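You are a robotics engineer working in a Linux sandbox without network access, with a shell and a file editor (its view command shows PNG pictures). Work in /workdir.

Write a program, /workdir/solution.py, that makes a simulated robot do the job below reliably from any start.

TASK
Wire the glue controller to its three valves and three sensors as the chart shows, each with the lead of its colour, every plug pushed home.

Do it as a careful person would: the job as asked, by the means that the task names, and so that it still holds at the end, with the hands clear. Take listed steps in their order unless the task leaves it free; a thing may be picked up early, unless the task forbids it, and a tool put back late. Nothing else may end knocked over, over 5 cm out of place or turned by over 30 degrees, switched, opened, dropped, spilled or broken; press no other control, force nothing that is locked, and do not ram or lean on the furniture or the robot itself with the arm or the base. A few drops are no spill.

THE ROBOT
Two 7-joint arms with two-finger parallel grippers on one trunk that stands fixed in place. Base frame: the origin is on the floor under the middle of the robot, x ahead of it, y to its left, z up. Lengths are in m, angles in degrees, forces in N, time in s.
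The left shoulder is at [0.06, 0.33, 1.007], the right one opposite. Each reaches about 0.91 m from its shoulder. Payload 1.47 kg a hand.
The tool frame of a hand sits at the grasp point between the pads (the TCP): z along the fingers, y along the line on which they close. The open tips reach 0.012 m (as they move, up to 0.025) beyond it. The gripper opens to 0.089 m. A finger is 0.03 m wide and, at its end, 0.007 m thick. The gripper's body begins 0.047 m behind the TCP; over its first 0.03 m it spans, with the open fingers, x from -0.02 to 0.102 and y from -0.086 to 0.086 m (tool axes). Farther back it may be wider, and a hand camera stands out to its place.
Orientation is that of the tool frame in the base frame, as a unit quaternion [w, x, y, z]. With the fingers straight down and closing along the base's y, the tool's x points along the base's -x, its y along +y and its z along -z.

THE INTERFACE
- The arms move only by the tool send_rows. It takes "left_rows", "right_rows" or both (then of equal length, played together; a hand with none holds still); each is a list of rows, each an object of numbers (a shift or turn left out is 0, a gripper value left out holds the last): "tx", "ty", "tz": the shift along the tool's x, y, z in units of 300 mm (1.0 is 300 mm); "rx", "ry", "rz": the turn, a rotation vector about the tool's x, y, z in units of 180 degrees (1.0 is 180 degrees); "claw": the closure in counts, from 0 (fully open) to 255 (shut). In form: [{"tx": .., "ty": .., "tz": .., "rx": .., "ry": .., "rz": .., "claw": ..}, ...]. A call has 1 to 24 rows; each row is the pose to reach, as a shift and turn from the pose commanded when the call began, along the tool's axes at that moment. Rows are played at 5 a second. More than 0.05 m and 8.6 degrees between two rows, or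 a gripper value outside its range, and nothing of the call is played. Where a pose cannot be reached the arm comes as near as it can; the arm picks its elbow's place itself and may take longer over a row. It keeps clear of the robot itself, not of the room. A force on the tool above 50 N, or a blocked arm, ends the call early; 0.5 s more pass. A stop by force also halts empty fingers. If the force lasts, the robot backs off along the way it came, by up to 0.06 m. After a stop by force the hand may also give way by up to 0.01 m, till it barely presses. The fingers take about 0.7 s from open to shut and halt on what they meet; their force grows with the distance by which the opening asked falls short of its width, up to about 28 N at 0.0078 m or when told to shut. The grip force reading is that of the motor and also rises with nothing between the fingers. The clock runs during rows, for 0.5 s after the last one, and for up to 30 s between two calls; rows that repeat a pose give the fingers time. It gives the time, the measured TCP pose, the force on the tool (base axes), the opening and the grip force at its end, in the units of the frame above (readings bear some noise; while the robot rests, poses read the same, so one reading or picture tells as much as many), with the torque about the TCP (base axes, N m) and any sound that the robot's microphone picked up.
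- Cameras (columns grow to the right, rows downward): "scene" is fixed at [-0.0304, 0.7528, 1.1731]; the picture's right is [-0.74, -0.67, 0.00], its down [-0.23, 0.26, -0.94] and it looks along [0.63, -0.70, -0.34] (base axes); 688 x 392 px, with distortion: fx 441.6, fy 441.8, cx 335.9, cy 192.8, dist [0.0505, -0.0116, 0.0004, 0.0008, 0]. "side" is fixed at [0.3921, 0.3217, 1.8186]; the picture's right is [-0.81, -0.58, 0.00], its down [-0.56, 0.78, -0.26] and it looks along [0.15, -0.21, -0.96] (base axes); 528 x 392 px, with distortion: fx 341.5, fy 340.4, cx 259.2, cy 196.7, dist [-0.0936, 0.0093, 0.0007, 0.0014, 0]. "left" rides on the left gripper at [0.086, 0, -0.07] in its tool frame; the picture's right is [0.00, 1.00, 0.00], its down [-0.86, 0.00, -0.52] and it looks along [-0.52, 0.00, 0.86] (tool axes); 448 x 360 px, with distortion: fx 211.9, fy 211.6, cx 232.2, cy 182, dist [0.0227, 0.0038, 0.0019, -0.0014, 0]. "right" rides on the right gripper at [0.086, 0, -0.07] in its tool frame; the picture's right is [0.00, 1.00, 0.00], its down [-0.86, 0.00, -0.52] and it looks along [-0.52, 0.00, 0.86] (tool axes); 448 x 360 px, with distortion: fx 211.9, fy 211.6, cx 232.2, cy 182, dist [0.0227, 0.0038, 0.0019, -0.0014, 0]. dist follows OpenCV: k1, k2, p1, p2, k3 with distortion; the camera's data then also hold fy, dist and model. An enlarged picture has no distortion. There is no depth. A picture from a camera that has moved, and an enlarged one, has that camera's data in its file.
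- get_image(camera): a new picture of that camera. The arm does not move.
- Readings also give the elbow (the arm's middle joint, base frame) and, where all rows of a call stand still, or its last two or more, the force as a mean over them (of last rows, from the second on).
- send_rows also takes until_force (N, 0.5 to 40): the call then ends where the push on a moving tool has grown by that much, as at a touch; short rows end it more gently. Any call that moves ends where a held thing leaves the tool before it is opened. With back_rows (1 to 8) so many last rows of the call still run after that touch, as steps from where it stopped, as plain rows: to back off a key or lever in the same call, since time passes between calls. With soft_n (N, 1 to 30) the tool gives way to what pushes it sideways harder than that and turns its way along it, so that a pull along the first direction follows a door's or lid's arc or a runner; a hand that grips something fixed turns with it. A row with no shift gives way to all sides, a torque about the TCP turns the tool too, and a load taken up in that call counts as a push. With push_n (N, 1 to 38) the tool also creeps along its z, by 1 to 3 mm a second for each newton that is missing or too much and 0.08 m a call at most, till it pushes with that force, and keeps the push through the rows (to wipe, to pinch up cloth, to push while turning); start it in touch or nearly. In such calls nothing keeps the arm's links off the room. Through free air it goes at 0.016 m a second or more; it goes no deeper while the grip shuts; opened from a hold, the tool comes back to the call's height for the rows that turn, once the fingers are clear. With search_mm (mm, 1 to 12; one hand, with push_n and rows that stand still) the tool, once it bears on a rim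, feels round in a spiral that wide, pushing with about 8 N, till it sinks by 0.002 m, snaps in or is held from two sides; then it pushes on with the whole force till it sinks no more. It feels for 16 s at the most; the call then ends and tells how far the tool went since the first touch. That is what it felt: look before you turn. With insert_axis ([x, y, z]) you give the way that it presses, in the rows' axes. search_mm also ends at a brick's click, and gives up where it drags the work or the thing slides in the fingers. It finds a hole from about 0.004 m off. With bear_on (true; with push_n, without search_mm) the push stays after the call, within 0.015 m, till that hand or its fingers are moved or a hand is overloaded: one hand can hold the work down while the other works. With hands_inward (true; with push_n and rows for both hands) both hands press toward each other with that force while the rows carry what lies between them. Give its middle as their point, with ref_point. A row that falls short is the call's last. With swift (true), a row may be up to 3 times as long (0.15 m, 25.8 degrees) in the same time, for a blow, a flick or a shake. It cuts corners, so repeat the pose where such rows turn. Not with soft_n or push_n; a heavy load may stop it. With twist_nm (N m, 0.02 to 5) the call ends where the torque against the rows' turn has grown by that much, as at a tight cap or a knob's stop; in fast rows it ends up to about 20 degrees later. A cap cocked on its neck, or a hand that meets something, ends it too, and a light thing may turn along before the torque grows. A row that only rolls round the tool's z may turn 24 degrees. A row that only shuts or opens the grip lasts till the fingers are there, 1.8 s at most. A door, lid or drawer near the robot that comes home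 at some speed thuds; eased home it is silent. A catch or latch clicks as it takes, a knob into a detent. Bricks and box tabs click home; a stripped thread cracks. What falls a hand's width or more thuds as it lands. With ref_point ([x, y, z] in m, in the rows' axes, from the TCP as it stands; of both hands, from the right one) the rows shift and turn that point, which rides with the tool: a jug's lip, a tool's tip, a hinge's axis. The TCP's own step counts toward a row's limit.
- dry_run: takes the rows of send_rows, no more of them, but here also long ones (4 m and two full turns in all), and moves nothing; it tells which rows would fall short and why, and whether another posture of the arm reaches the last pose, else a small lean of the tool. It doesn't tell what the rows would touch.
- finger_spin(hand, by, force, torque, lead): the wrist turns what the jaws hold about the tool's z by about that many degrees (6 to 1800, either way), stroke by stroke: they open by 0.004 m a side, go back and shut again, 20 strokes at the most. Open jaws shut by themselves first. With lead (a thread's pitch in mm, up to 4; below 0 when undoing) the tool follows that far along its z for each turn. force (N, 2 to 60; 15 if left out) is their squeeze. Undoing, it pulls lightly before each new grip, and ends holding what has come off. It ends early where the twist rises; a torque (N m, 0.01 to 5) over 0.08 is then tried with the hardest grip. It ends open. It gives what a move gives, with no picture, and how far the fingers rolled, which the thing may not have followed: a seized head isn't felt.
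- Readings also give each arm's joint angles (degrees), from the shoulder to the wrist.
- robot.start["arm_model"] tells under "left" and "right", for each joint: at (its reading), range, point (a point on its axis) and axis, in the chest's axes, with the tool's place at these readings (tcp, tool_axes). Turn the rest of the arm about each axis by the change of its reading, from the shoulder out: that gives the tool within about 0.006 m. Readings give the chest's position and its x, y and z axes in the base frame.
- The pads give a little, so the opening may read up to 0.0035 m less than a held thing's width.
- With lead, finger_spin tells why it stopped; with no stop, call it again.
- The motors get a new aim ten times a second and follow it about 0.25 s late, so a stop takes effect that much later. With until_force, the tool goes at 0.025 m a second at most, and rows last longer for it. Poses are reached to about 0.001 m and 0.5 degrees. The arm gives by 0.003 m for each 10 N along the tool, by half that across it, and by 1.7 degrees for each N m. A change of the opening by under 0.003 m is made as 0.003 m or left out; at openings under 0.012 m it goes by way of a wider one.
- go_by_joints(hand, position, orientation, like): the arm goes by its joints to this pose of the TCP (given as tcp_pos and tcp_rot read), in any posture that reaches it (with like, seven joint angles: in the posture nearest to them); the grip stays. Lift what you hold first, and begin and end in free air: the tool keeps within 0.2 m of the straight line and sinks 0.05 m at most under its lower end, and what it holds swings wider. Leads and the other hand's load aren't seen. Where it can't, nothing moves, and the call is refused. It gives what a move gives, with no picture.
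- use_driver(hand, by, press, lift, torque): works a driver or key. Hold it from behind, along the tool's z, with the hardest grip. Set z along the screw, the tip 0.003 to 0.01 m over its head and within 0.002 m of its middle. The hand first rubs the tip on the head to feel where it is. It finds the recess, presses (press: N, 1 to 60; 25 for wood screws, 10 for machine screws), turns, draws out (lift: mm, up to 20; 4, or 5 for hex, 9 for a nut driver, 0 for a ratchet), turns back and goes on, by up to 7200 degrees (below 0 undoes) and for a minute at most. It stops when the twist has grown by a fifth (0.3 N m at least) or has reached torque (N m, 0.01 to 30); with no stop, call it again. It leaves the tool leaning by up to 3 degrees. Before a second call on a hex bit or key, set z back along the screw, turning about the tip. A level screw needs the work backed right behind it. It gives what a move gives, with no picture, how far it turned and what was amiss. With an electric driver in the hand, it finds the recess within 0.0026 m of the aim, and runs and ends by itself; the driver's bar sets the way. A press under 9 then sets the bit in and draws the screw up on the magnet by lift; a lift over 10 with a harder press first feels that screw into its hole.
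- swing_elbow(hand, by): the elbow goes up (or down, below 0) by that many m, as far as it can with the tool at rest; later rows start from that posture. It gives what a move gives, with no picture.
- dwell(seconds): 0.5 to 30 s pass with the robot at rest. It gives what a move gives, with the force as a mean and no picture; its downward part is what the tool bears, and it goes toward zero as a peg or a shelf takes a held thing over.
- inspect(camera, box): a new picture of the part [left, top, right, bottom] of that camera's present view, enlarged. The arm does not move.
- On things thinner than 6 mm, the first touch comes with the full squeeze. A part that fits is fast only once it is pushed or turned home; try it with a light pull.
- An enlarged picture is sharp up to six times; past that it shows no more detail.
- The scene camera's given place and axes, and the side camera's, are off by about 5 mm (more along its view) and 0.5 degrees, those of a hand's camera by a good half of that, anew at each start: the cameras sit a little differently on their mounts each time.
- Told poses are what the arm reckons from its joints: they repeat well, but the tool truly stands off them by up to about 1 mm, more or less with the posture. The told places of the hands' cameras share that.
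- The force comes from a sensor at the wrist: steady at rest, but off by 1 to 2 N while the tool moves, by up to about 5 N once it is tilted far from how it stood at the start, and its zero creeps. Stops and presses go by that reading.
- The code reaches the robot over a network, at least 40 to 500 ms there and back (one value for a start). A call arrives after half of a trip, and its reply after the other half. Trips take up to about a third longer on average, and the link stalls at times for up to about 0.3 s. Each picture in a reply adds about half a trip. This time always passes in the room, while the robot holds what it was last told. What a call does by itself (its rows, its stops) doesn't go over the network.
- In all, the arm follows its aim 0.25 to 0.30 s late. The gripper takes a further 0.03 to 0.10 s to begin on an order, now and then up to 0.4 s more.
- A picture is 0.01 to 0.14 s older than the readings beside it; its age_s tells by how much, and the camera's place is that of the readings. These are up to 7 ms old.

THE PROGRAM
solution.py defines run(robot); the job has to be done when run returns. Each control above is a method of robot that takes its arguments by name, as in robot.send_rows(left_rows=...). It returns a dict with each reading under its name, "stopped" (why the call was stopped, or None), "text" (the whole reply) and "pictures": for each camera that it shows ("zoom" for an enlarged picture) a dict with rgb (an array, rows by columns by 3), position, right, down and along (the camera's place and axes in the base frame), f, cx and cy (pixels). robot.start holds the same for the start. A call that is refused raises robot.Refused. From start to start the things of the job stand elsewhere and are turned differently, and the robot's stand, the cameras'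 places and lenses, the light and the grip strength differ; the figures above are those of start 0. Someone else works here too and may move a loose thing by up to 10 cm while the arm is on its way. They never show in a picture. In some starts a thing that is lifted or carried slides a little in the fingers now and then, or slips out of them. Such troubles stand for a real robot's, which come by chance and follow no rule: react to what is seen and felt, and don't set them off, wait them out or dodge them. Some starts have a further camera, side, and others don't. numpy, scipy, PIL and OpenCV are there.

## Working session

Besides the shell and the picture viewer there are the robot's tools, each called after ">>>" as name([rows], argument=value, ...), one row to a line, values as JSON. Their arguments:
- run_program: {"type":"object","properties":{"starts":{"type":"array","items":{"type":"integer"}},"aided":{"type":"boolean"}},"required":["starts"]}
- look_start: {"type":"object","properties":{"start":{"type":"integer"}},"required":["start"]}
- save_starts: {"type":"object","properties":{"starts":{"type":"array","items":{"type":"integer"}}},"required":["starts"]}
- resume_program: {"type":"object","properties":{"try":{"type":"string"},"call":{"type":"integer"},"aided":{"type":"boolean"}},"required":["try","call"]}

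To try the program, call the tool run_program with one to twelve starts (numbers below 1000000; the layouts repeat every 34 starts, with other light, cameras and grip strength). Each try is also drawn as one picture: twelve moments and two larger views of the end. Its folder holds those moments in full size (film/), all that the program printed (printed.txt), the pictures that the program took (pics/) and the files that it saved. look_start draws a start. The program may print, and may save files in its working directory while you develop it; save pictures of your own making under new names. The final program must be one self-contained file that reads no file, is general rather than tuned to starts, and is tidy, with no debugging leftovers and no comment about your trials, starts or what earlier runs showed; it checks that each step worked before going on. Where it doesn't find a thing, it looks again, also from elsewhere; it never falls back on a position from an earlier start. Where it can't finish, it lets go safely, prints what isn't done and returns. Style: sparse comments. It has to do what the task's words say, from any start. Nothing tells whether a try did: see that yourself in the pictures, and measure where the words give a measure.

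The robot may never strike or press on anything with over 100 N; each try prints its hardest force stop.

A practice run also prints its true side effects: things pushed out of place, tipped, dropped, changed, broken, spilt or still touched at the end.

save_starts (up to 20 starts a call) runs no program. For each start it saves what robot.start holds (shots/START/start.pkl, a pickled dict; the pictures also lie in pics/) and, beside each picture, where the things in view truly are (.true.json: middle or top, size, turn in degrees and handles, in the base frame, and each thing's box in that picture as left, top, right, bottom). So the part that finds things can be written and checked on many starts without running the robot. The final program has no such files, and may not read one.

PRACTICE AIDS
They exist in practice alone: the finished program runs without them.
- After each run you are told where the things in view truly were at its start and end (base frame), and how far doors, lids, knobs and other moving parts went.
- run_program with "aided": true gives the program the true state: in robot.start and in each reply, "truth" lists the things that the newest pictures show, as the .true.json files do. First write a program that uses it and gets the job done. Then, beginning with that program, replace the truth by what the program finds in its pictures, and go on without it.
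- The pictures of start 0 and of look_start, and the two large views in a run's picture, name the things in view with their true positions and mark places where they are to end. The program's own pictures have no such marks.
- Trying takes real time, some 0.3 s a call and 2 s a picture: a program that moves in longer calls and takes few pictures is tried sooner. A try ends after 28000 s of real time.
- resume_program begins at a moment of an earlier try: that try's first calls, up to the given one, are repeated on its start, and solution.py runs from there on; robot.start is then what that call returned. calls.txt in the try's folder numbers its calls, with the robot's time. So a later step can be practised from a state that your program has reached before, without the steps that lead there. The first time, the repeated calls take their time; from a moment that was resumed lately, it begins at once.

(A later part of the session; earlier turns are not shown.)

>>> run_program(starts=[0,3,4,5,6,7,8,9], aided=true)

```text
start 0: the program ran to its end; ended at 815 s after 648 calls; force stops 1, the hardest at 50 N; side effects: none; picture: runs/018_start0/film.png
truly, at the start (base frame, m): red lead middle [0.649, -0.342, 0.743]; red plug middle [0.602, -0.226, 0.748], turned -74.0 degrees; red plug middle [0.651, -0.214, 0.748], turned -70.0 degrees; yellow lead middle [0.448, 0.471, 0.743]; yellow plug middle [0.473, 0.347, 0.748], turned -73.0 degrees; yellow plug middle [0.519, 0.367, 0.748], turned -70.0 degrees; blue lead middle [0.506, 0.07, 0.744]; blue plug middle [0.531, 0.191, 0.748], turned -85.0 degrees; blue plug middle [0.581, 0.175, 0.748], turned -114.0 degrees; white lead middle [0.467, -0.234, 0.743]; white plug middle [0.441, -0.11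, 0.748], turned -84.0 degrees; white plug middle [0.491, -0.11, 0.748], turned -89.0 degrees; green lead middle [0.506, 0.385, 0.744]; green plug middle [0.551, 0.266, 0.748], turned -109.0 degrees; green plug middle [0.593, 0.293, 0.748], turned -138.0 degrees; black lead middle [0.479, 0.084, 0.744]
truly, at the end (base frame, m): red lead middle [0.57, 0.311, 0.773]; red plug middle [0.665, 0.175, 0.793], turned 154.0 degrees; red plug middle [0.664, 0.44, 0.793], turned 90.0 degrees; yellow lead middle [0.566, 0.251, 0.772]; yellow plug middle [0.665, 0.36, 0.793], turned -90.0 degrees; yellow plug middle [0.665, 0.133, 0.791], turned 179.0 degrees; blue lead middle [0.568, 0.186, 0.767]; blue plug middle [0.664, 0.091, 0.792], turned -112.0 degrees; blue plug middle [0.664, 0.279, 0.791], turned -4.0 degrees; white lead middle [0.557, -0.072, 0.769]; white plug middle [0.665, -0.14, 0.791], turned -91.0 degrees; white plug middle [0.665, 0.007, 0.792], turned -13.0 degrees; green lead middle [0.585, -0.085, 0.776]; green plug middle [0.665, 0.048, 0.791], turned -169.0 degrees; green plug middle [0.664, -0.22, 0.791], turned -155.0 degrees; black lead middle [0.567, -0.164, 0.772]
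All twelve plugs are home.

start 3: the program ran to its end; ended at 724 s after 438 calls; force stops 0; side effects: none; picture: runs/018_start3/film.png
truly, at the start (base frame, m): red lead middle [0.456, -0.433, 0.744]; red plug middle [0.499, -0.313, 0.748], turned -149.0 degrees; red plug middle [0.54, -0.34, 0.748], turned -165.0 degrees; yellow lead middle [0.309, 0.298, 0.742]; yellow plug middle [0.345, 0.178, 0.748], turned -101.0 degrees; yellow plug middle [0.389, 0.201, 0.748], turned -133.0 degrees; blue lead middle [0.461, -0.22, 0.743]; blue plug middle [0.456, -0.091, 0.748], turned -106.0 degrees; blue plug middle [0.505, -0.104, 0.748], turned -104.0 degrees; white lead middle [0.398, -0.446, 0.744]; white plug middle [0.34, -0.334, 0.748], turned -6.0 degrees; white plug middle [0.388, -0.32, 0.748], turned -4.0 degrees; green lead middle [0.541, 0.23, 0.743]; green plug middle [0.468, 0.135, 0.748], turned -123.0 degrees; green plug middle [0.507, 0.104, 0.748], turned -131.0 degrees; black lead middle [0.352, -0.101, 0.743]
truly, at the end (base frame, m): red lead middle [0.471, 0.155, 0.773]; red plug middle [0.565, 0.025, 0.792], turned 157.0 degrees; red plug middle [0.565, 0.29, 0.792], turned 41.0 degrees; yellow lead middle [0.464, 0.101, 0.773]; yellow plug middle [0.565, 0.21, 0.792], turned -90.0 degrees; yellow plug middle [0.565, -0.017, 0.792], turned -13.0 degrees; blue lead middle [0.453, 0.032, 0.765]; blue plug middle [0.565, 0.13, 0.792], turned 119.0 degrees; blue plug middle [0.565, -0.059, 0.792], turned 165.0 degrees; white lead middle [0.456, -0.222, 0.773]; white plug middle [0.565, -0.29, 0.793], turned -90.0 degrees; white plug middle [0.565, -0.143, 0.792], turned 171.0 degrees; green lead middle [0.464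, -0.237, 0.788]; green plug middle [0.565, -0.101, 0.792], turned 90.0 degrees; green plug middle [0.565, -0.37, 0.793], turned -170.0 degrees; black lead middle [0.466, -0.314, 0.783]
All twelve plugs are home.

start 4: the program ran to its end; ended at 862 s after 525 calls; force stops 0; side effects: none; picture: runs/018_start4/film.png
truly, at the start (base frame, m): red lead middle [0.58, -0.324, 0.743]; red plug middle [0.52, -0.212, 0.748], turned -72.0 degrees; red plug middle [0.568, -0.197, 0.748], turned -68.0 degrees; yellow lead middle [0.469, 0.325, 0.743]; yellow plug middle [0.404, 0.217, 0.748], turned 88.0 degrees; yellow plug middle [0.452, 0.2, 0.748], turned -110.0 degrees; blue lead middle [0.577, -0.083, 0.743]; blue plug middle [0.553, 0.041, 0.748], turned -90.0 degrees; blue plug middle [0.603, 0.04, 0.748], turned -87.0 degrees; white lead middle [0.477, -0.273, 0.743]; white plug middle [0.411, -0.165, 0.748], turned -65.0 degrees; white plug middle [0.458, -0.148, 0.748], turned -69.0 degrees; green lead middle [0.501, 0.354, 0.745]; green plug middle [0.51, 0.227, 0.748], turned -40.0 degrees; green plug middle [0.558, 0.243, 0.748], turned -40.0 degrees; black lead middle [0.44, 0.138, 0.743]
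truly, at the end (base frame, m): red lead middle [0.518, 0.251, 0.774]; red plug middle [0.615, 0.39, 0.792], turned -90.0 degrees; red plug middle [0.615, 0.125, 0.792], turned -90.0 degrees; yellow lead middle [0.537, 0.192, 0.772]; yellow plug middle [0.614, 0.309, 0.792], turned 7.0 degrees; yellow plug middle [0.612, 0.083, 0.792], turned -93.0 degrees; blue lead middle [0.518, 0.138, 0.773]; blue plug middle [0.615, 0.041, 0.792], turned -84.0 degrees; blue plug middle [0.614, 0.23, 0.793], turned -174.0 degrees; white lead middle [0.501, -0.111, 0.759]; white plug middle [0.614, -0.043, 0.793], turned -177.0 degrees; white plug middle [0.614, -0.19, 0.791], turned -5.0 degrees; green lead middle [0.534, -0.132, 0.768]; green plug middle [0.615, -0.001, 0.792], turned 164.0 degrees; green plug middle [0.615, -0.27, 0.793], turned -15.0 degrees; black lead middle [0.535, -0.237, 0.774]
All twelve plugs are home.

start 5: the program ran to its end; ended at 826 s after 541 calls; force stops 2, the hardest at 70 N; side effects: none; picture: runs/018_start5/film.png
truly, at the start (base frame, m): red lead middle [0.548, -0.327, 0.743]; red plug middle [0.492, -0.219, 0.748], turned -64.0 degrees; red plug middle [0.537, -0.197, 0.748], turned -56.0 degrees; yellow lead middle [0.405, 0.35, 0.743]; yellow plug middle [0.361, 0.232, 0.748], turned -104.0 degrees; yellow plug middle [0.41, 0.224, 0.748], turned -102.0 degrees; blue lead middle [0.494, -0.023, 0.743]; blue plug middle [0.487, 0.103, 0.748], turned -97.0 degrees; blue plug middle [0.536, 0.096, 0.748], turned -94.0 degrees; white lead middle [0.375, -0.299, 0.743]; white plug middle [0.332, -0.18, 0.748], turned -76.0 degrees; white plug middle [0.382, -0.173, 0.748], turned -81.0 degrees; green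 lead middle [0.534, 0.402, 0.743]; green plug middle [0.467, 0.294, 0.748], turned -105.0 degrees; green plug middle [0.514, 0.277, 0.748], turned -109.0 degrees; black lead middle [0.325, 0.125, 0.743]
truly, at the end (base frame, m): red lead middle [0.466, 0.262, 0.774]; red plug middle [0.565, 0.39, 0.792], turned -148.0 degrees; red plug middle [0.565, 0.125, 0.792], turned 71.0 degrees; yellow lead middle [0.468, 0.199, 0.769]; yellow plug middle [0.564, 0.309, 0.791], turned -88.0 degrees; yellow plug middle [0.565, 0.083, 0.792], turned -69.0 degrees; blue lead middle [0.452, 0.135, 0.765]; blue plug middle [0.565, 0.23, 0.791], turned 7.0 degrees; blue plug middle [0.565, 0.041, 0.792], turned -158.0 degrees; white lead middle [0.462, -0.115, 0.765]; white plug middle [0.564, -0.19, 0.792], turned 179.0 degrees; white plug middle [0.565, -0.043, 0.791], turned 6.0 degrees; green lead middle [0.48, -0.134, 0.772]; green plug middle [0.565, -0.002, 0.792], turned 30.0 degrees; green plug middle [0.56, -0.269, 0.79], turned -156.0 degrees; black lead middle [0.465, -0.216, 0.767]
All twelve plugs are home.

start 6: the program ran to its end; ended at 813 s after 491 calls; force stops 0; side effects: none; picture: runs/018_start6/film.png
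truly, at the start (base frame, m): red lead middle [0.593, -0.351, 0.743]; red plug middle [0.594, -0.225, 0.748], turned -101.0 degrees; red plug middle [0.643, -0.235, 0.748], turned -95.0 degrees; yellow lead middle [0.393, 0.321, 0.73]; yellow plug middle [0.432, 0.204, 0.748], turned -157.0 degrees; yellow plug middle [0.459, 0.222, 0.748], turned -146.0 degrees; blue lead middle [0.649, -0.1, 0.743]; blue plug middle [0.59, -0.001, 0.748], turned -60.0 degrees; blue plug middle [0.63, 0.028, 0.748], turned -49.0 degrees; white lead middle [0.523, -0.411, 0.744]; white plug middle [0.448, -0.314, 0.748], turned -3.0 degrees; white plug middle [0.468, -0.297, 0.748], turned -24.0 degrees; green lead middle [0.515, 0.288, 0.743]; green plug middle [0.549, 0.166, 0.748], turned -54.0 degrees; green plug middle [0.593, 0.189, 0.748], turned -67.0 degrees; black lead middle [0.463, 0.048, 0.743]
truly, at the end (base frame, m): red lead middle [0.567, 0.215, 0.769]; red plug middle [0.664, 0.34, 0.792], turned 90.0 degrees; red plug middle [0.665, 0.075, 0.793], turned -175.0 degrees; yellow lead middle [0.559, 0.139, 0.772]; yellow plug middle [0.665, 0.259, 0.792], turned -88.0 degrees; yellow plug middle [0.664, 0.033, 0.793], turned -91.0 degrees; blue lead middle [0.567, 0.092, 0.785]; blue plug middle [0.665, 0.18, 0.793], turned 90.0 degrees; blue plug middle [0.664, -0.009, 0.792], turned 90.0 degrees; white lead middle [0.547, -0.164, 0.766]; white plug middle [0.665, -0.093, 0.793], turned -180.0 degrees; white plug middle [0.665, -0.24, 0.791], turned -8.0 degrees; green lead middle [0.602, -0.189, 0.768]; green plug middle [0.665, -0.32, 0.792], turned 177.0 degrees; green plug middle [0.665, -0.052, 0.792], turned 38.0 degrees; black lead middle [0.565,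 -0.267, 0.77]
All twelve plugs are home.

start 7: the program ran to its end; ended at 1105 s after 613 calls; force stops 2, the hardest at 65 N; side effects: none; picture: runs/018_start7/film.png
truly, at the start (base frame, m): red lead middle [0.61, -0.401, 0.743]; red plug middle [0.57, -0.281, 0.748], turned -81.0 degrees; red plug middle [0.619, -0.275, 0.748], turned -77.0 degrees; yellow lead middle [0.523, 0.263, 0.743]; yellow plug middle [0.455, 0.156, 0.748], turned -117.0 degrees; yellow plug middle [0.502, 0.138, 0.748], turned -115.0 degrees; blue lead middle [0.574, -0.109, 0.743]; blue plug middle [0.581, 0.017, 0.748], turned -103.0 degrees; blue plug middle [0.629, 0.005, 0.748], turned -100.0 degrees; white lead middle [0.444, -0.45, 0.743]; white plug middle [0.43, -0.325, 0.748], turned -89.0 degrees; white plug middle [0.48, -0.329, 0.748], turned -94.0 degrees; green lead middle [0.645, 0.287, 0.743]; green plug middle [0.606, 0.167, 0.748], turned -91.0 degrees; green plug middle [0.656, 0.161, 0.748], turned -95.0 degrees; black lead middle [0.421, -0.045, 0.743]
truly, at the end (base frame, m): red lead middle [0.568, 0.158, 0.772]; red plug middle [0.665, 0.29, 0.792], turned -108.0 degrees; red plug middle [0.665, 0.025, 0.793], turned -90.0 degrees; yellow lead middle [0.575, 0.137, 0.772]; yellow plug middle [0.662, 0.211, 0.791], turned -50.0 degrees; yellow plug middle [0.662, -0.015, 0.792], turned -69.0 degrees; blue lead middle [0.551, 0.037, 0.766]; blue plug middle [0.664, 0.13, 0.792], turned -138.0 degrees; blue plug middle [0.664, -0.059, 0.792], turned -7.0 degrees; white lead middle [0.563, -0.239, 0.779]; white plug middle [0.665, -0.29, 0.793], turned 0.0 degrees; white plug middle [0.665, -0.143, 0.792], turned -160.0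 degrees; green lead middle [0.582, -0.234, 0.784]; green plug middle [0.665, -0.101, 0.793], turned 0.0 degrees; green plug middle [0.665, -0.369, 0.793], turned -22.0 degrees; black lead middle [0.567, -0.309, 0.765]
All twelve plugs are home.

start 8: the program ran to its end; ended at 919 s after 587 calls; force stops 0; side effects: none; picture: runs/018_start8/film.png
truly, at the start (base frame, m): red lead middle [0.577, -0.321, 0.743]; red plug middle [0.56, -0.195, 0.748], turned -92.0 degrees; red plug middle [0.61, -0.199, 0.748], turned -89.0 degrees; yellow lead middle [0.539, 0.464, 0.743]; yellow plug middle [0.461, 0.365, 0.748], turned -122.0 degrees; yellow plug middle [0.506, 0.342, 0.748], turned -120.0 degrees; blue lead middle [0.575, 0.02, 0.743]; blue plug middle [0.56, 0.146, 0.748], turned -94.0 degrees; blue plug middle [0.61, 0.141, 0.748], turned -91.0 degrees; white lead middle [0.471, -0.312, 0.743]; white plug middle [0.438, -0.19, 0.748], turned -81.0 degrees; white plug middle [0.488, -0.186, 0.748], turned -85.0 degrees; green lead middle [0.64, 0.401, 0.743]; green plug middle [0.587, 0.291, 0.748], turned -109.0 degrees; green plug middle [0.635, 0.275, 0.748], turned -109.0 degrees; black lead middle [0.398, 0.016, 0.74]
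truly, at the end (base frame, m): red lead middle [0.563, 0.306, 0.771]; red plug middle [0.664, 0.44, 0.792], turned -175.0 degrees; red plug middle [0.665, 0.175, 0.793], turned 176.0 degrees; yellow lead middle [0.576, 0.243, 0.77]; yellow plug middle [0.663, 0.358, 0.792], turned -86.0 degrees; yellow plug middle [0.665, 0.133, 0.792], turned 153.0 degrees; blue lead middle [0.552, 0.187, 0.763]; blue plug middle [0.664, 0.28, 0.791], turned -1.0 degrees; blue plug middle [0.664, 0.091, 0.791], turned 17.0 degrees; white lead middle [0.557, -0.061, 0.767]; white plug middle [0.662, -0.139, 0.793], turned -93.0 degrees; white plug middle [0.665, 0.007, 0.792], turned -168.0 degrees; green lead middle [0.605, -0.1, 0.777]; green plug middle [0.665, 0.049, 0.792], turned 90.0 degrees; green plug middle [0.665, -0.22, 0.793], turned -11.0 degrees; black lead middle [0.593, -0.167, 0.775]
All twelve plugs are home.

start 9: the program ran to its end; ended at 915 s after 556 calls; force stops 1, the hardest at 67 N; side effects: none; picture: runs/018_start9/film.png
truly, at the start (base frame, m): red lead middle [0.598, -0.263, 0.745]; red plug middle [0.542, -0.158, 0.748], turned 123.0 degrees; red plug middle [0.586, -0.135, 0.748], turned -62.0 degrees; yellow lead middle [0.433, 0.422, 0.744]; yellow plug middle [0.416, 0.294, 0.748], turned -102.0 degrees; yellow plug middle [0.461, 0.302, 0.748], turned -94.0 degrees; blue lead middle [0.529, -0.066, 0.743]; blue plug middle [0.552, 0.04, 0.748], turned -101.0 degrees; blue plug middle [0.601, 0.034, 0.748], turned -116.0 degrees; white lead middle [0.494, -0.321, 0.743]; white plug middle [0.398, -0.239, 0.748], turned -47.0 degrees; white plug middle [0.437, -0.208, 0.748], turned -51.0 degrees; green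 lead middle [0.512, 0.384, 0.744]; green plug middle [0.546, 0.264, 0.748], turned -122.0 degrees; green plug middle [0.592, 0.284, 0.748], turned -172.0 degrees; black lead middle [0.436, -0.007, 0.743]
truly, at the end (base frame, m): red lead middle [0.52, 0.256, 0.774]; red plug middle [0.615, 0.39, 0.793], turned -90.0 degrees; red plug middle [0.615, 0.125, 0.793], turned -21.0 degrees; yellow lead middle [0.508, 0.195, 0.771]; yellow plug middle [0.615, 0.31, 0.792], turned -24.0 degrees; yellow plug middle [0.615, 0.083, 0.792], turned -178.0 degrees; blue lead middle [0.515, 0.153, 0.767]; blue plug middle [0.615, 0.23, 0.792], turned 144.0 degrees; blue plug middle [0.615, 0.041, 0.793], turned -168.0 degrees; white lead middle [0.58, -0.136, 0.78]; white plug middle [0.615, -0.044, 0.791], turned 15.0 degrees; white plug middle [0.614, -0.19, 0.793], turned 178.0 degrees; green lead middle [0.529, -0.132, 0.774]; green plug middle [0.615, -0.001, 0.792], turned -113.0 degrees; green plug middle [0.614, -0.269, 0.792], turned -131.0 degrees; black lead middle [0.525, -0.214, 0.776]
All twelve plugs are home.
```

```bash
cd /workdir; for s in 0 3 4 5 6 7 8 9; do echo "== $s"; grep -v '   mv\|   push\|unwound\|MAP\|sight\|hover \|closed\|grip \|touch' runs/018_start$s/log.txt | grep '^\[' | cut -c1-130 | awk '/PUSH/ && /home/ {printf " +%s%s", $4, $5; next} {printf "\n%s", $0}' | sed 's/ beyond 0.00//; s/sh0 li0 ro0 op29 //; s/ landing -//'; echo; done
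```

```text
== 0

[25 33] rig [0.6807 0.0682 0.792 ] -0.0692 [ 3.0756  1.0259  0.4962  1.3505  0.8742 -6.306 ] [ 0.0713  4.1297 -3.6405  3.4813 11.4
[31 37] STEP blue left cost 1.9 (100 107 66) -> valve C landing (100 -10 -80) +valveC
[64 88] STEP blue left cost -4.7 (40 92 -45) -> port 3 +port3
[94 124] STEP white right cost 1.7 (191 -179 90) -> port 5 landing (170 -290 -98) +port5
[126 169] STEP white right cost -4.0 (126 -231 -67) -> photo eye +photoeye
[156 203] STEP green left cost 2.6 (130 197 -59) -> port 4 landing (170 -240 -98) +port4
[191 253] STEP green right cost -2.6 (111 -203 -68) sh0 li3.8 ro0 op24 -> encoder +encoderhome
[222 292] STEP yellow left cost 1.3 (163 299 -68) -> port 2 landing (100 300 80) +port2
[254 336] STEP yellow left cost -4.1 (56 231 45) sh-3 li0 ro0 op22 -> valve B
[273 359] STEP yellow left cost -3.5 (96 285 92) -> valve B +valveB
[304 396] dry right hand would fall short: row 9, 10 (row 9: the arm is stretched; short by 0.028 m and 3.0 degrees; another postu
[305 396] STEP red right cost 2.0 (79 -296 103) -> (140 -320 -90) landing (110 -10 84)
[327 433] STEP red left cost 1.6 (97 8 47) -> port 1 landing (130 330 87)
[337 443] STEP black right cost 2.3 (182 -66 -93) sh0 li0 ro0 op22 -> port 6 landing (100 -410 -83)
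[347 453] STEP red left cost 2.4 (141 -323 -91) -> port 1 landing (140 330 90) +port1
[382 505] STEP red left cost -1.9 (151 234 64) sh0 li3.8 ro0 op24 -> valve A +valveA
[412 544] STEP black right cost 2.8 (165 -80 -101) sh-3 li0 ro0 op22 -> port 6 landing (170 -330 -98)
[422 554] STEP black right cost 4.3 (182 -70 -92) sh-3 li0 ro0 op22 -> port 6 landing (170 -330 -98)
[432 563] dry right hand would fall short: row 2 (row 2: the arm is stretched; short by 0.021 m and 7.0 degrees; another posture o
[433 563] STEP black left cost 7.2 (156 -40 -103) sh13 li-0.5 ro0 op16 rough beyond 0.04 -> (130 -10 90) landing (130 -280 -90)
[453 600] STEP black right cost 3.7 (164 -187 -49) -> port 6 landing (160 -330 -95) +port6
[485 644] dry left hand would fall short: row 11, 12, 13 (row 11: the arm is stretched; short by 0.017 m and 17.0 degrees; no clea
[486 644] dry left hand would fall short: row 8, 9, 10 (row 8: the arm is stretched; short by 0.074 m and 14.0 degrees; no clear p
[487 644] dry right hand would fall short: row 13 (row 13: the arm is stretched; short by 0.012 m and 0.0 degrees; no clear postur
[488 644] dry right hand would fall short: row 10 (row 10: the arm is stretched; short by 0.012 m and 0.0 degrees; no clear postur
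[489 644] dry left hand would fall short: row 11, 12, 13 (row 11: the arm is stretched; short by 0.018 m and 18.0 degrees; no clea
[490 644] dry left hand would fall short: row 8, 9, 10 (row 8: the arm is stretched; short by 0.085 m and 16.0 degrees; no clear p
[491 644] dry right hand would fall short: row 13 (row 13: the arm is stretched; short by 0.014 m and 1.0 degrees; no clear postur
[492 644] dry right hand would fall short: row 10 (row 10: the arm is stretched; short by 0.02 m and 0.0 degrees; no clear posture
[493 644] dry left hand would fall short: row 11, 12, 13 (row 11: the arm is stretched; short by 0.023 m and 23.0 degrees; no clea
[494 644] dry left hand would fall short: row 8, 9, 10 (row 8: joint 7 at its end (1 is at the shoulder); short by 0.102 m and 21.
[495 644] dry right hand would fall short: row 13 (row 13: the arm is stretched; short by 0.044 m and 0.0 degrees; no clear postur
[496 644] dry right hand would fall short: row 10 (row 10: the arm is stretched; short by 0.046 m and 0.0 degrees; no clear postur
[502 648] dry left hand would fall short: row 11, 12, 13 (row 11: the arm is stretched; short by 0.017 m and 17.0 degrees; no clea
[503 648] dry left hand would fall short: row 8, 9, 10 (row 8: the arm is stretched; short by 0.074 m and 14.0 degrees; no clear p
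[504 648] dry right hand would fall short: row 13 (row 13: the arm is stretched; short by 0.012 m and 0.0 degrees; no clear postur
[505 648] dry right hand would fall short: row 10 (row 10: the arm is stretched; short by 0.012 m and 0.0 degrees; no clear postur
[506 648] dry left hand would fall short: row 11, 12, 13 (row 11: the arm is stretched; short by 0.018 m and 18.0 degrees; no clea
[507 648] dry left hand would fall short: row 8, 9, 10 (row 8: the arm is stretched; short by 0.084 m and 16.0 degrees; no clear p
[508 648] dry right hand would fall short: row 13 (row 13: the arm is stretched; short by 0.012 m and 0.0 degrees; no clear postur
[509 648] dry right hand would fall short: row 10 (row 10: the arm is stretched; short by 0.02 m and 0.0 degrees; no clear posture
[510 648] dry left hand would fall short: row 11, 12, 13 (row 11: the arm is stretched; short by 0.022 m and 23.0 degrees; no clea
[511 648] dry left hand would fall short: row 8, 9, 10 (row 8: joint 7 at its end (1 is at the shoulder); short by 0.101 m and 21.
[512 648] dry right hand would fall short: row 13 (row 13: the arm is stretched; short by 0.044 m and 0.0 degrees; no clear postur
[513 648] dry right hand would fall short: row 10 (row 10: the arm is stretched; short by 0.046 m and 0.0 degrees; no clear postur
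[520 653] STEP black right cost 2.7 (285 -383 -92) sh13 li-0.5 ro0 op16 rough beyond 0.09 -> (110 -360 -103)
[528 662] STEP black right cost 3.7 (282 145 89) sh13 li-0.5 ro0 op16 rough beyond 0.11 -> (110 -340 -104)
[536 670] dry left hand would fall short: row 11, 12, 13 (row 11: the arm is stretched; short by 0.009 m and 9.0 degrees; no clear
[537 670] dry left hand would fall short: row 8, 9, 10 (row 8: the arm is stretched; short by 0.038 m and 11.0 degrees; no clear p
[538 670] STEP black right cost 7.2 (286 -141 -154) sh13 li-0.5 ro0 op16 rough beyond 0.21 -> (140 -0 130)
[546 682] dry left hand would fall short: row 3, 4, 5, 6, 7, 8, 9 (row 3: joint 7 at its end (1 is at the shoulder); short by 0.03
[547 682] dry left hand would fall short: row 4, 5, 6, 7, 12, 13, 14 (row 4: joint 7 at its end (1 is at the shoulder); short by 0
[548 682] STEP black right cost 9.0 (270 -139 180) sh13 li-0.5 ro0 op16 rough beyond 0.23 -> (140 -0 130)
[564 709] EMPTY port 6
[565 709] STEP black right cost 9.3 (45 -598 0) sh13 li-0.5 ro0 op16 rough beyond 0.25 -> (110 -460 -90) landing (110 -350 90)
[573 716] STEP black right cost 10.0 (136 -598 0) sh13 li-0.5 ro0 op16 rough beyond 0.25 -> (140 -460 -90) landing (140 -350 90)
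[577 726] pick failed [ 0.0041 -0.0007 -0.0009  0.6038 -0.2032  0.1331] None
[586 736] STEP black right cost 4.7 (138 -27 107) -> port 6 landing (140 -330 -90) +port6
[618 779] STEP black right cost -3.9 (140 -327 -74) -> pressure +pressurehome
== 3

[25 41] rig [ 0.5812 -0.0802  0.7922] 0.1032 [ 2.303   0.8206 -4.478  -1.7503 -8.5766  2.2728] [-0.5695 -0.0036  0.321  -0.3364  1
[31 45] dry left hand would fall short: row 2 (row 2: the arm is stretched; short by 0.008 m and 1.0 degrees; another posture of t
[32 45] STEP blue left cost 1.6 (125 -11 76) -> valve C landing (120 -80 -86) +valveC
[65 106] STEP blue left cost -3.6 (113 -56 -67) sh-3 li0 ro0 op22 -> port 3 +port3
[97 157] STEP red right cost 2.5 (82 -232 59) -> port 1 landing (120 -180 -86) +port1
[130 213] STEP red left cost -4.1 (114 -177 -79) -> valve A +valveA
[161 266] STEP black right cost 1.8 (175 -137 -73) -> pressure landing (120 -140 85) +pressurehome
[194 330] STEP black right cost -3.9 (132 -108 61) -> port 6 +port6
[225 376] STEP white right cost 2.8 (219 -204 160) -> port 5 landing (170 -340 -96) +port5
[258 434] STEP white right cost -2.6 (90 -304 -60) sh0 li3.8 ro0 op24 -> photo eye +photoeye
[290 482] STEP yellow left cost 2.9 (192 282 -63) -> port 2 landing (170 350 96) +port2
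[323 535] STEP yellow left cost -3.5 (192 283 89) -> valve B +valveB
[353 578] STEP green left cost 4.6 (112 215 -127) sh0 li4.4 ro15 op22 rough -> (170 320 60) landing (200 -10 -93)
[374 618] STEP green right cost 2.2 (169 316 62) -> port 4 landing (180 -330 -97) +port4
[408 676] STEP green right cost -3.6 (175 -295 -67) -> encoder +encoderhome
== 4

[25 40] rig [0.6307 0.0213 0.7921] -0.0496 [-0.1017  0.3563  2.9696  3.2944 -0.3323 -0.0642] [-1.0831 -3.4364 -6.8369  3.0771  5.7
[31 43] STEP white right cost 2.1 (221 -184 109) -> port 5 landing (170 -290 -98) +port5
[63 98] STEP white right cost -4.0 (68 -280 -37) sh0 li0 ro0 op22 -> photo eye +photoeye
[94 142] STEP green left cost 2.5 (121 206 -75) -> port 4 landing (170 -260 -97) +port4
[128 199] STEP green left cost 1.1 (140 -215 -58) sh13 li-0.5 ro0 op16 rough beyond 0.07 -> (100 200 103)
[146 232] STEP green right cost -3.5 (100 201 68) -> encoder
[164 272] PUSH encoder rim +encoderhome
[186 299] STEP yellow left cost 1.8 (178 180 -107) -> port 2 landing (170 290 97) +port2
[218 353] STEP yellow left cost -3.4 (197 238 110) -> valve B +valveB
[251 407] STEP black right cost 2.7 (206 33 -109) -> port 6 landing (170 110 98) +port6
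[283 461] STEP black right cost -4.2 (99 74 53) -> pressure +pressurehome
[313 510] STEP red right cost 4.1 (64 -217 107) sh0 li4.4 ro-15 op22 rough -> (170 -260 -90) landing (170 -0 90)
[319 523] pick failed [-0.0021 -0.0006  0.0109  0.0753  0.0872 -0.1628] stopped in row 5 (right hand): the force on the tool chang
[327 529] dry right hand would fall short: row 13 (row 13: the arm is stretched; short by 0.087 m and 0.0 degrees; no clear postur
[328 529] dry right hand would fall short: row 13 (row 13: the arm is stretched; short by 0.077 m and 0.0 degrees; no clear postur
[329 529] STEP red right cost 5.8 (65 -216 107) sh0 li7.2 ro-26 op22 rough -> (170 -260 -90) landing (170 -0 90)
[336 546] pick failed [-0.0009 -0.0006  0.0011 -0.163  -0.0967 -0.0546] None
[344 554] STEP blue right cost 5.5 (81 -114 80) sh13 li-0.5 ro0 op16 rough beyond 0.14 -> (170 -20 -90) landing (170 100 90)
[364 598] STEP blue left cost 1.3 (35 102 -3) -> port 3 landing (150 270 92)
[378 617] STEP blue left cost 6.0 (181 -3 -139) sh0 li3.8 ro0 op24 -> port 3 landing (170 250 97) +port3
[412 674] STEP blue left cost -3.6 (181 189 104) -> valve C +valveC
[443 721] STEP red right cost 8.2 (23 -427 34) sh13 li-0.5 ro0 op16 rough beyond 0.22 -> (170 -390 -60) landing (200 -290 101)
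[462 756] STEP red left cost 3.5 (206 -402 -66) -> port 1 landing (170 330 98) +port1
[495 813] STEP red left cost -4.1 (114 324 58) -> valve A +valveA
== 5

[25 41] rig [0.5816 0.0197 0.7919] 0.0367 [ 1.0047 -0.4055 -7.3215  3.7822  1.2542  3.0937] [ 3.809   2.2823  1.695  -8.7647  3.25
[31 45] STEP blue left cost 0.9 (95 85 83) sh-3 li0 ro0 op22 -> valve C landing (100 -10 -80) +valveC
[64 103] STEP blue left cost -3.2 (73 -3 -40) sh0 li3.8 ro0 op24 -> port 3 +port3
[95 144] STEP white right cost 2.3 (199 -193 98) -> port 5 landing (170 -290 -97) +port5
[129 199] STEP white right cost -3.7 (165 -253 -95) -> photo eye +photoeye
[160 247] STEP green left cost 2.3 (113 276 -111) -> port 4 landing (160 -240 -95) +port4
[194 304] STEP green right cost -4.0 (125 -222 -74) -> encoder +encoderhome
[224 344] STEP yellow left cost 1.4 (171 203 -99) -> port 2 landing (170 280 98) +port2
[256 394] STEP yellow left cost -0.2 (34 247 49) sh0 li7.2 ro-26 op22 rough -> (100 280 103)
[275 419] STEP yellow left cost -3.6 (93 290 82) -> valve B +valveB
[305 465] STEP red right cost 2.2 (89 -238 111) sh0 li3.8 ro0 op24 -> port 1 landing (130 330 87)
[319 484] STEP black right cost 2.8 (181 -0 -64) -> port 6 landing (170 -330 -98) +port6
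[351 536] STEP black right cost -4.5 (63 -345 -46) -> pressure +pressurehome
[382 580] STEP red left cost 6.2 (165 -173 -12) sh13 li-0.5 ro0 op16 rough beyond 0.10 -> (170 -30 90) landing (210 -220 -104)
[401 616] STEP red left cost 2.9 (180 -43 81) -> port 1 landing (170 330 98) +port1
[436 677] dry left hand would fall short: row 6, 7 (row 6: the arm is stretched; short by 0.021 m and 0.0 degrees; no clear postur
[437 677] STEP red right cost 4.0 (136 265 32) sh13 li-0.5 ro0 op16 rough beyond 0.27 -> (70 140 119)
[455 709] STEP red left cost -2.0 (74 60 -10) sh0 li3.8 ro0 op24 -> valve A
[465 721] STEP red left cost -2.3 (77 113 7) sh3 li0 ro0 op22 -> valve A
[473 731] STEP red left cost 2.8 (78 113 6) sh10 li0 ro0 op22 rough -> (110 360 103)
[483 742] STEP red left cost 0.7 (71 53 -13) sh3 li0 ro0 op22 -> valve A
[495 754] STEP red left cost 4.6 (150 80 -25) sh13 li-0.5 ro0 op16 rough beyond 0.09 -> (110 350 104)
[512 780] STEP red left cost 0.2 (81 317 72) sh0 li0 ro0 op22 -> valve A +valveA
== 6

[25 40] rig [ 0.6818 -0.0311  0.7919] 0.1862 [ 2.5427 -1.7904 -3.7422  0.7356 -2.4992 -1.4501] [ 0.2084 -0.3928 -2.3666 -0.0361  4
[31 43] STEP red right cost 2.2 (88 -195 80) -> port 1 landing (140 -190 -90)
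[45 65] STEP green left cost 2.3 (88 219 -62) -> port 4 landing (120 270 86) +port4
[78 123] STEP green right cost -4.4 (80 163 67) -> encoder +encoderhome
[109 173] STEP yellow left cost 2.4 (223 254 -57) -> port 2 landing (170 290 98) +port2
[142 230] STEP yellow left cost -4.6 (46 178 38) -> valve B +valveB
[173 274] STEP white right cost 3.0 (234 -284 118) -> port 5 landing (170 -290 -97) +port5
[205 332] STEP white right cost -3.7 (159 -301 -80) -> photo eye +photoeye
[238 382] STEP black right cost 3.4 (188 -46 -88) sh-3 li0 ro0 op22 -> port 6 landing (170 -330 -97) +port6
[270 437] STEP black right cost -2.0 (128 -378 -66) sh0 li3.8 ro0 op24 -> pressure +pressurehome
[301 484] STEP red right cost 5.5 (90 -240 74) sh13 li-0.5 ro0 op16 rough beyond 0.05 -> (160 30 -90) landing (170 300 93)
[317 522] STEP red left cost 2.5 (127 59 37) -> valve A landing (100 160 -79) +valveA
[349 579] STEP red left cost 0.5 (110 220 -87) sh10 li3.8 ro0 op22 rough -> (90 130 -99)
[360 597] STEP red left cost 2.1 (110 295 -86) sh13 li-0.5 ro0 op16 rough beyond 0.08 -> (90 130 -99)
[377 624] STEP red left cost -3.1 (68 141 -80) -> port 1 +port1
[407 667] STEP blue right cost 7.1 (87 33 122) sh0 li4.4 ro-15 op22 rough -> (170 10 -90) landing (190 350 94)
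[429 714] STEP blue left cost 2.0 (158 9 -69) -> valve C landing (170 440 98) +valveC
[461 767] STEP blue left cost -3.5 (182 412 79) -> port 3 +port3
== 7

[25 45] rig [ 0.681  -0.079   0.7923] 0.0166 [-1.3386  3.7859 -2.362   3.0087  3.2745  1.2103] [-0.0322  0.8222  2.4908 -1.7177 -0
[31 49] STEP blue left cost 1.0 (100 98 74) -> valve C landing (100 -10 -80) +valveC
[62 107] STEP blue left cost 0.2 (132 -13 -66) sh-10 li0 ro0 op22 rough -> (100 -100 -99)
[81 138] STEP blue left cost -3.0 (98 -96 -78) sh-3 li0 ro0 op22 -> port 3 +port3
[111 185] dry left hand would fall short: row 8 (row 8: the arm is stretched; short by 0.01 m and 1.0 degrees; another posture of 
[112 185] STEP yellow left cost 2.8 (179 219 -112) -> port 2 landing (170 290 98) +port2
[145 245] STEP green left cost 1.9 (74 246 -98) -> port 4 landing (120 280 86) +port4
[180 308] STEP green right cost -4.4 (80 269 52) -> encoder +encoderhome
[211 363] STEP white right cost 3.3 (201 -248 86) -> port 5 landing (170 -290 -98) +port5
[243 421] STEP white right cost -3.9 (122 -302 -56) -> photo eye
[256 448] held askew [ 0.6627 -0.2913  0.8208  0.0166  4.5669  0.    ] 0.0015
[268 466] STEP white right cost -2.2 (160 -343 -84) -> photo eye +photoeye
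[299 522] STEP red right cost 3.3 (112 -201 96) sh0 li3.8 ro0 op24 -> port 1 landing (110 330 82)
[309 538] STEP black right cost 2.9 (193 -84 -73) -> port 6 landing (170 -330 -98) +port6
[342 600] STEP black right cost -2.2 (102 -319 -53) sh0 li3.8 ro0 op24 -> pressure +pressurehome
[372 657] STEP yellow left cost 4.9 (283 137 -110) sh13 li-0.5 ro0 op16 rough beyond 0.21 -> (140 -50 -129)
[380 670] STEP red right cost 5.2 (71 -199 97) sh20 li0 ro0 op22 rough -> (170 -80 -90) landing (170 240 90)
[391 690] STEP yellow left cost 7.6 (255 103 169) sh13 li-0.5 ro0 op16 rough beyond 0.24 -> (120 -40 -124)
[408 732] EMPTY port 2
[409 732] STEP yellow left cost 2.5 (137 -37 -127) -> port 2 landing (100 280 80)
[419 749] STEP yellow left cost 7.4 (138 -39 -131) sh-10 li0 ro0 op22 rough -> (100 90 -60) landing (170 330 104)
[441 797] STEP yellow left cost 3.6 (173 249 76) -> port 2 landing (110 290 82) +port2
[475 858] STEP yellow left cost -4.0 (129 266 45) -> valve B +valveB
[506 905] STEP red right cost 6.5 (102 -259 100) sh13 li-0.5 ro0 op16 rough beyond 0.06 -> (160 -20 -60) landing (220 240 101)
[527 951] STEP red left cost 3.1 (160 396 87) -> port 1 landing (120 370 86) +port1
[559 1010] STEP red left cost -4.7 (43 249 -20) -> valve A
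[583 1054] STEP red left cost -2.8 (92 369 69) -> valve A +valveA
== 8

[25 38] rig [0.6811 0.0707 0.7923] -0.0815 [-0.0794  2.0739  0.6057  2.9244 -0.0036  4.9934] [-0.0841 -0.7079  0.1571  2.5418 -2.7
[31 41] STEP blue left cost 2.2 (121 76 85) sh-3 li0 ro0 op22 -> valve C landing (120 -10 -85) +valveC
[64 94] STEP blue left cost -3.5 (130 -27 -60) sh-3 li0 ro0 op22 -> port 3 +port3
[94 136] STEP white right cost 2.5 (193 -256 93) -> port 5 landing (180 -310 -99) +port5
[126 185] STEP white left cost 1.1 (145 -230 -76) sh13 li-0.5 ro0 op16 rough beyond 0.04 -> (100 110 106)
[144 218] STEP white right cost -3.6 (83 94 87) -> photo eye +photoeye
[175 264] STEP green left cost 2.6 (94 220 -109) -> port 4 landing (170 -240 -98)
[189 283] STEP black right cost 2.7 (235 -172 -58) -> port 6 landing (100 120 80) +port6
[222 333] STEP black right cost -4.3 (91 133 50) -> pressure +pressurehome
[253 382] STEP yellow left cost 2.7 (175 273 -117) -> port 2 landing (140 320 90) +port2
[285 433] STEP yellow left cost -4.0 (125 250 69) -> valve B +valveB
[316 478] dry right hand would fall short: row 9, 10 (row 9: the arm is stretched; short by 0.022 m and 2.0 degrees; another postu
[317 478] STEP red right cost 3.4 (71 -268 85) -> (160 -340 -90) landing (160 -30 90)
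[339 516] STEP red left cost 2.9 (160 -341 -90) -> port 1 landing (160 330 95) +port1
[371 569] STEP red left cost -4.1 (118 346 56) -> valve A +valveA
[401 612] STEP green left cost 7.8 (85 289 86) sh13 li-0.5 ro0 op16 rough beyond 0.25 -> (170 -40 -90) landing (170 0 90)
[421 650] STEP green right cost 4.8 (133 282 67) sh0 li3.8 ro0 op24 -> encoder landing (160 -10 94)
[436 683] held askew [ 0.6425 -0.2183  0.8185 -0.0815 45.9166  0.    ] 0.0099
[452 715] STEP green right cost 3.7 (155 -336 -119) -> port 4 landing (200 -310 -102) +port4
[485 766] STEP green right cost -2.4 (143 -254 -8) sh3 li0 ro0 op22 -> encoder
[495 776] STEP green right cost -0.1 (143 -254 -9) sh0 li3.8 ro0 op24 -> encoder
[506 786] STEP green left cost 3.8 (195 -235 -45) sh13 li-0.5 ro0 op16 rough beyond 0.06 -> (200 -220 -127)
[524 818] STEP green right cost 0.8 (207 -209 -169) -> encoder
[531 833] pick failed [ 0.0003  0.0002  0.0002 -0.1274  0.1464 -0.2062] None
[540 843] STEP green left cost 6.0 (154 -186 -143) sh13 li-0.5 ro0 op16 rough beyond 0.06 -> (70 -260 -95)
[557 870] STEP green right cost 2.3 (271 -232 154) -> encoder +encoderhome
== 9

[25 42] rig [0.6315 0.0201 0.7916] -0.0406 [ 1.3674  1.8225 -6.4224  7.5268  0.8381 -1.5345] [ 0.5613 -1.2437 -1.0418  2.0897 -1.4
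[31 46] STEP blue left cost 1.2 (79 22 84) sh-3 li0 ro0 op22 -> valve C landing (120 -10 -85) +valveC
[64 108] STEP blue left cost -2.2 (164 53 -47) sh0 li3.8 ro0 op24 -> port 3 +port3
[96 154] STEP green left cost 2.1 (85 244 -66) -> port 4 landing (120 280 86) +port4
[129 211] STEP green left cost 1.4 (128 249 66) sh13 li-0.5 ro0 op16 rough beyond 0.05 -> (110 -260 -104)
[147 247] STEP green right cost -1.3 (110 -211 -87) sh3 li0 ro0 op22 -> encoder
[157 262] STEP yellow left cost 1.9 (199 221 -130) -> port 2 landing (170 290 97) +port2
[189 316] STEP yellow left cost -3.6 (170 335 79) -> valve B +valveB
[220 367] STEP green left cost 3.2 (120 -127 -71) sh13 li-0.5 ro0 op16 rough beyond 0.09 -> (140 -220 -114)
[237 395] STEP green right cost -1.8 (137 -204 -102) -> encoder +encoderhome
[267 441] STEP white right cost 3.1 (235 -260 127) -> port 5 landing (170 -290 -98) +port5
[303 501] STEP black right cost 4.1 (221 -154 -87) -> port 6 landing (170 -330 -98) +port6
[335 554] STEP black right cost -4.1 (113 -285 -74) -> pressure +pressurehome
[365 602] STEP white right cost 1.7 (133 -185 -49) sh13 li-0.5 ro0 op12 rough beyond 0.09 -> (150 -310 -112)
[373 610] dry left hand would fall short: row 9 (row 9: the arm is stretched; short by 0.078 m and 0.0 degrees; no clear posture r
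[374 610] STEP white right cost 3.1 (180 -140 -32) sh13 li-0.5 ro0 op16 rough beyond 0.15 -> (160 50 134)
[391 642] STEP white right cost -1.3 (211 -83 143) -> photo eye +photoeye
[421 687] STEP red right cost 5.3 (89 -179 120) sh0 li4.4 ro-15 op22 rough -> (160 -320 -90) landing (160 -60 90)
[428 701] pick failed [-0.0007 -0.0002  0.003  -0.0132  0.3444  1.137 ] None
[436 709] STEP red right cost 5.7 (81 -175 114) sh0 li7.2 ro-26 op22 rough -> (170 -60 90) landing (170 -320 -90)
[442 722] pick failed [-0.002  -0.0006  0.0023 -0.4019  0.7948  1.3937] stopped in row 5 (right hand): the force on the tool chang
[450 729] STEP red right cost 9.7 (78 -174 113) sh0 li4.4 ro-15 op22 rough -> (160 -30 -90) landing (170 310 92)
[473 776] STEP red left cost 2.4 (38 256 14) -> port 1 landing (100 360 81)
[494 814] STEP red left cost 3.8 (118 364 84) -> port 1 landing (160 350 95) +port1
[527 870] STEP red left cost -3.4 (196 330 65) -> valve A +valveA
```

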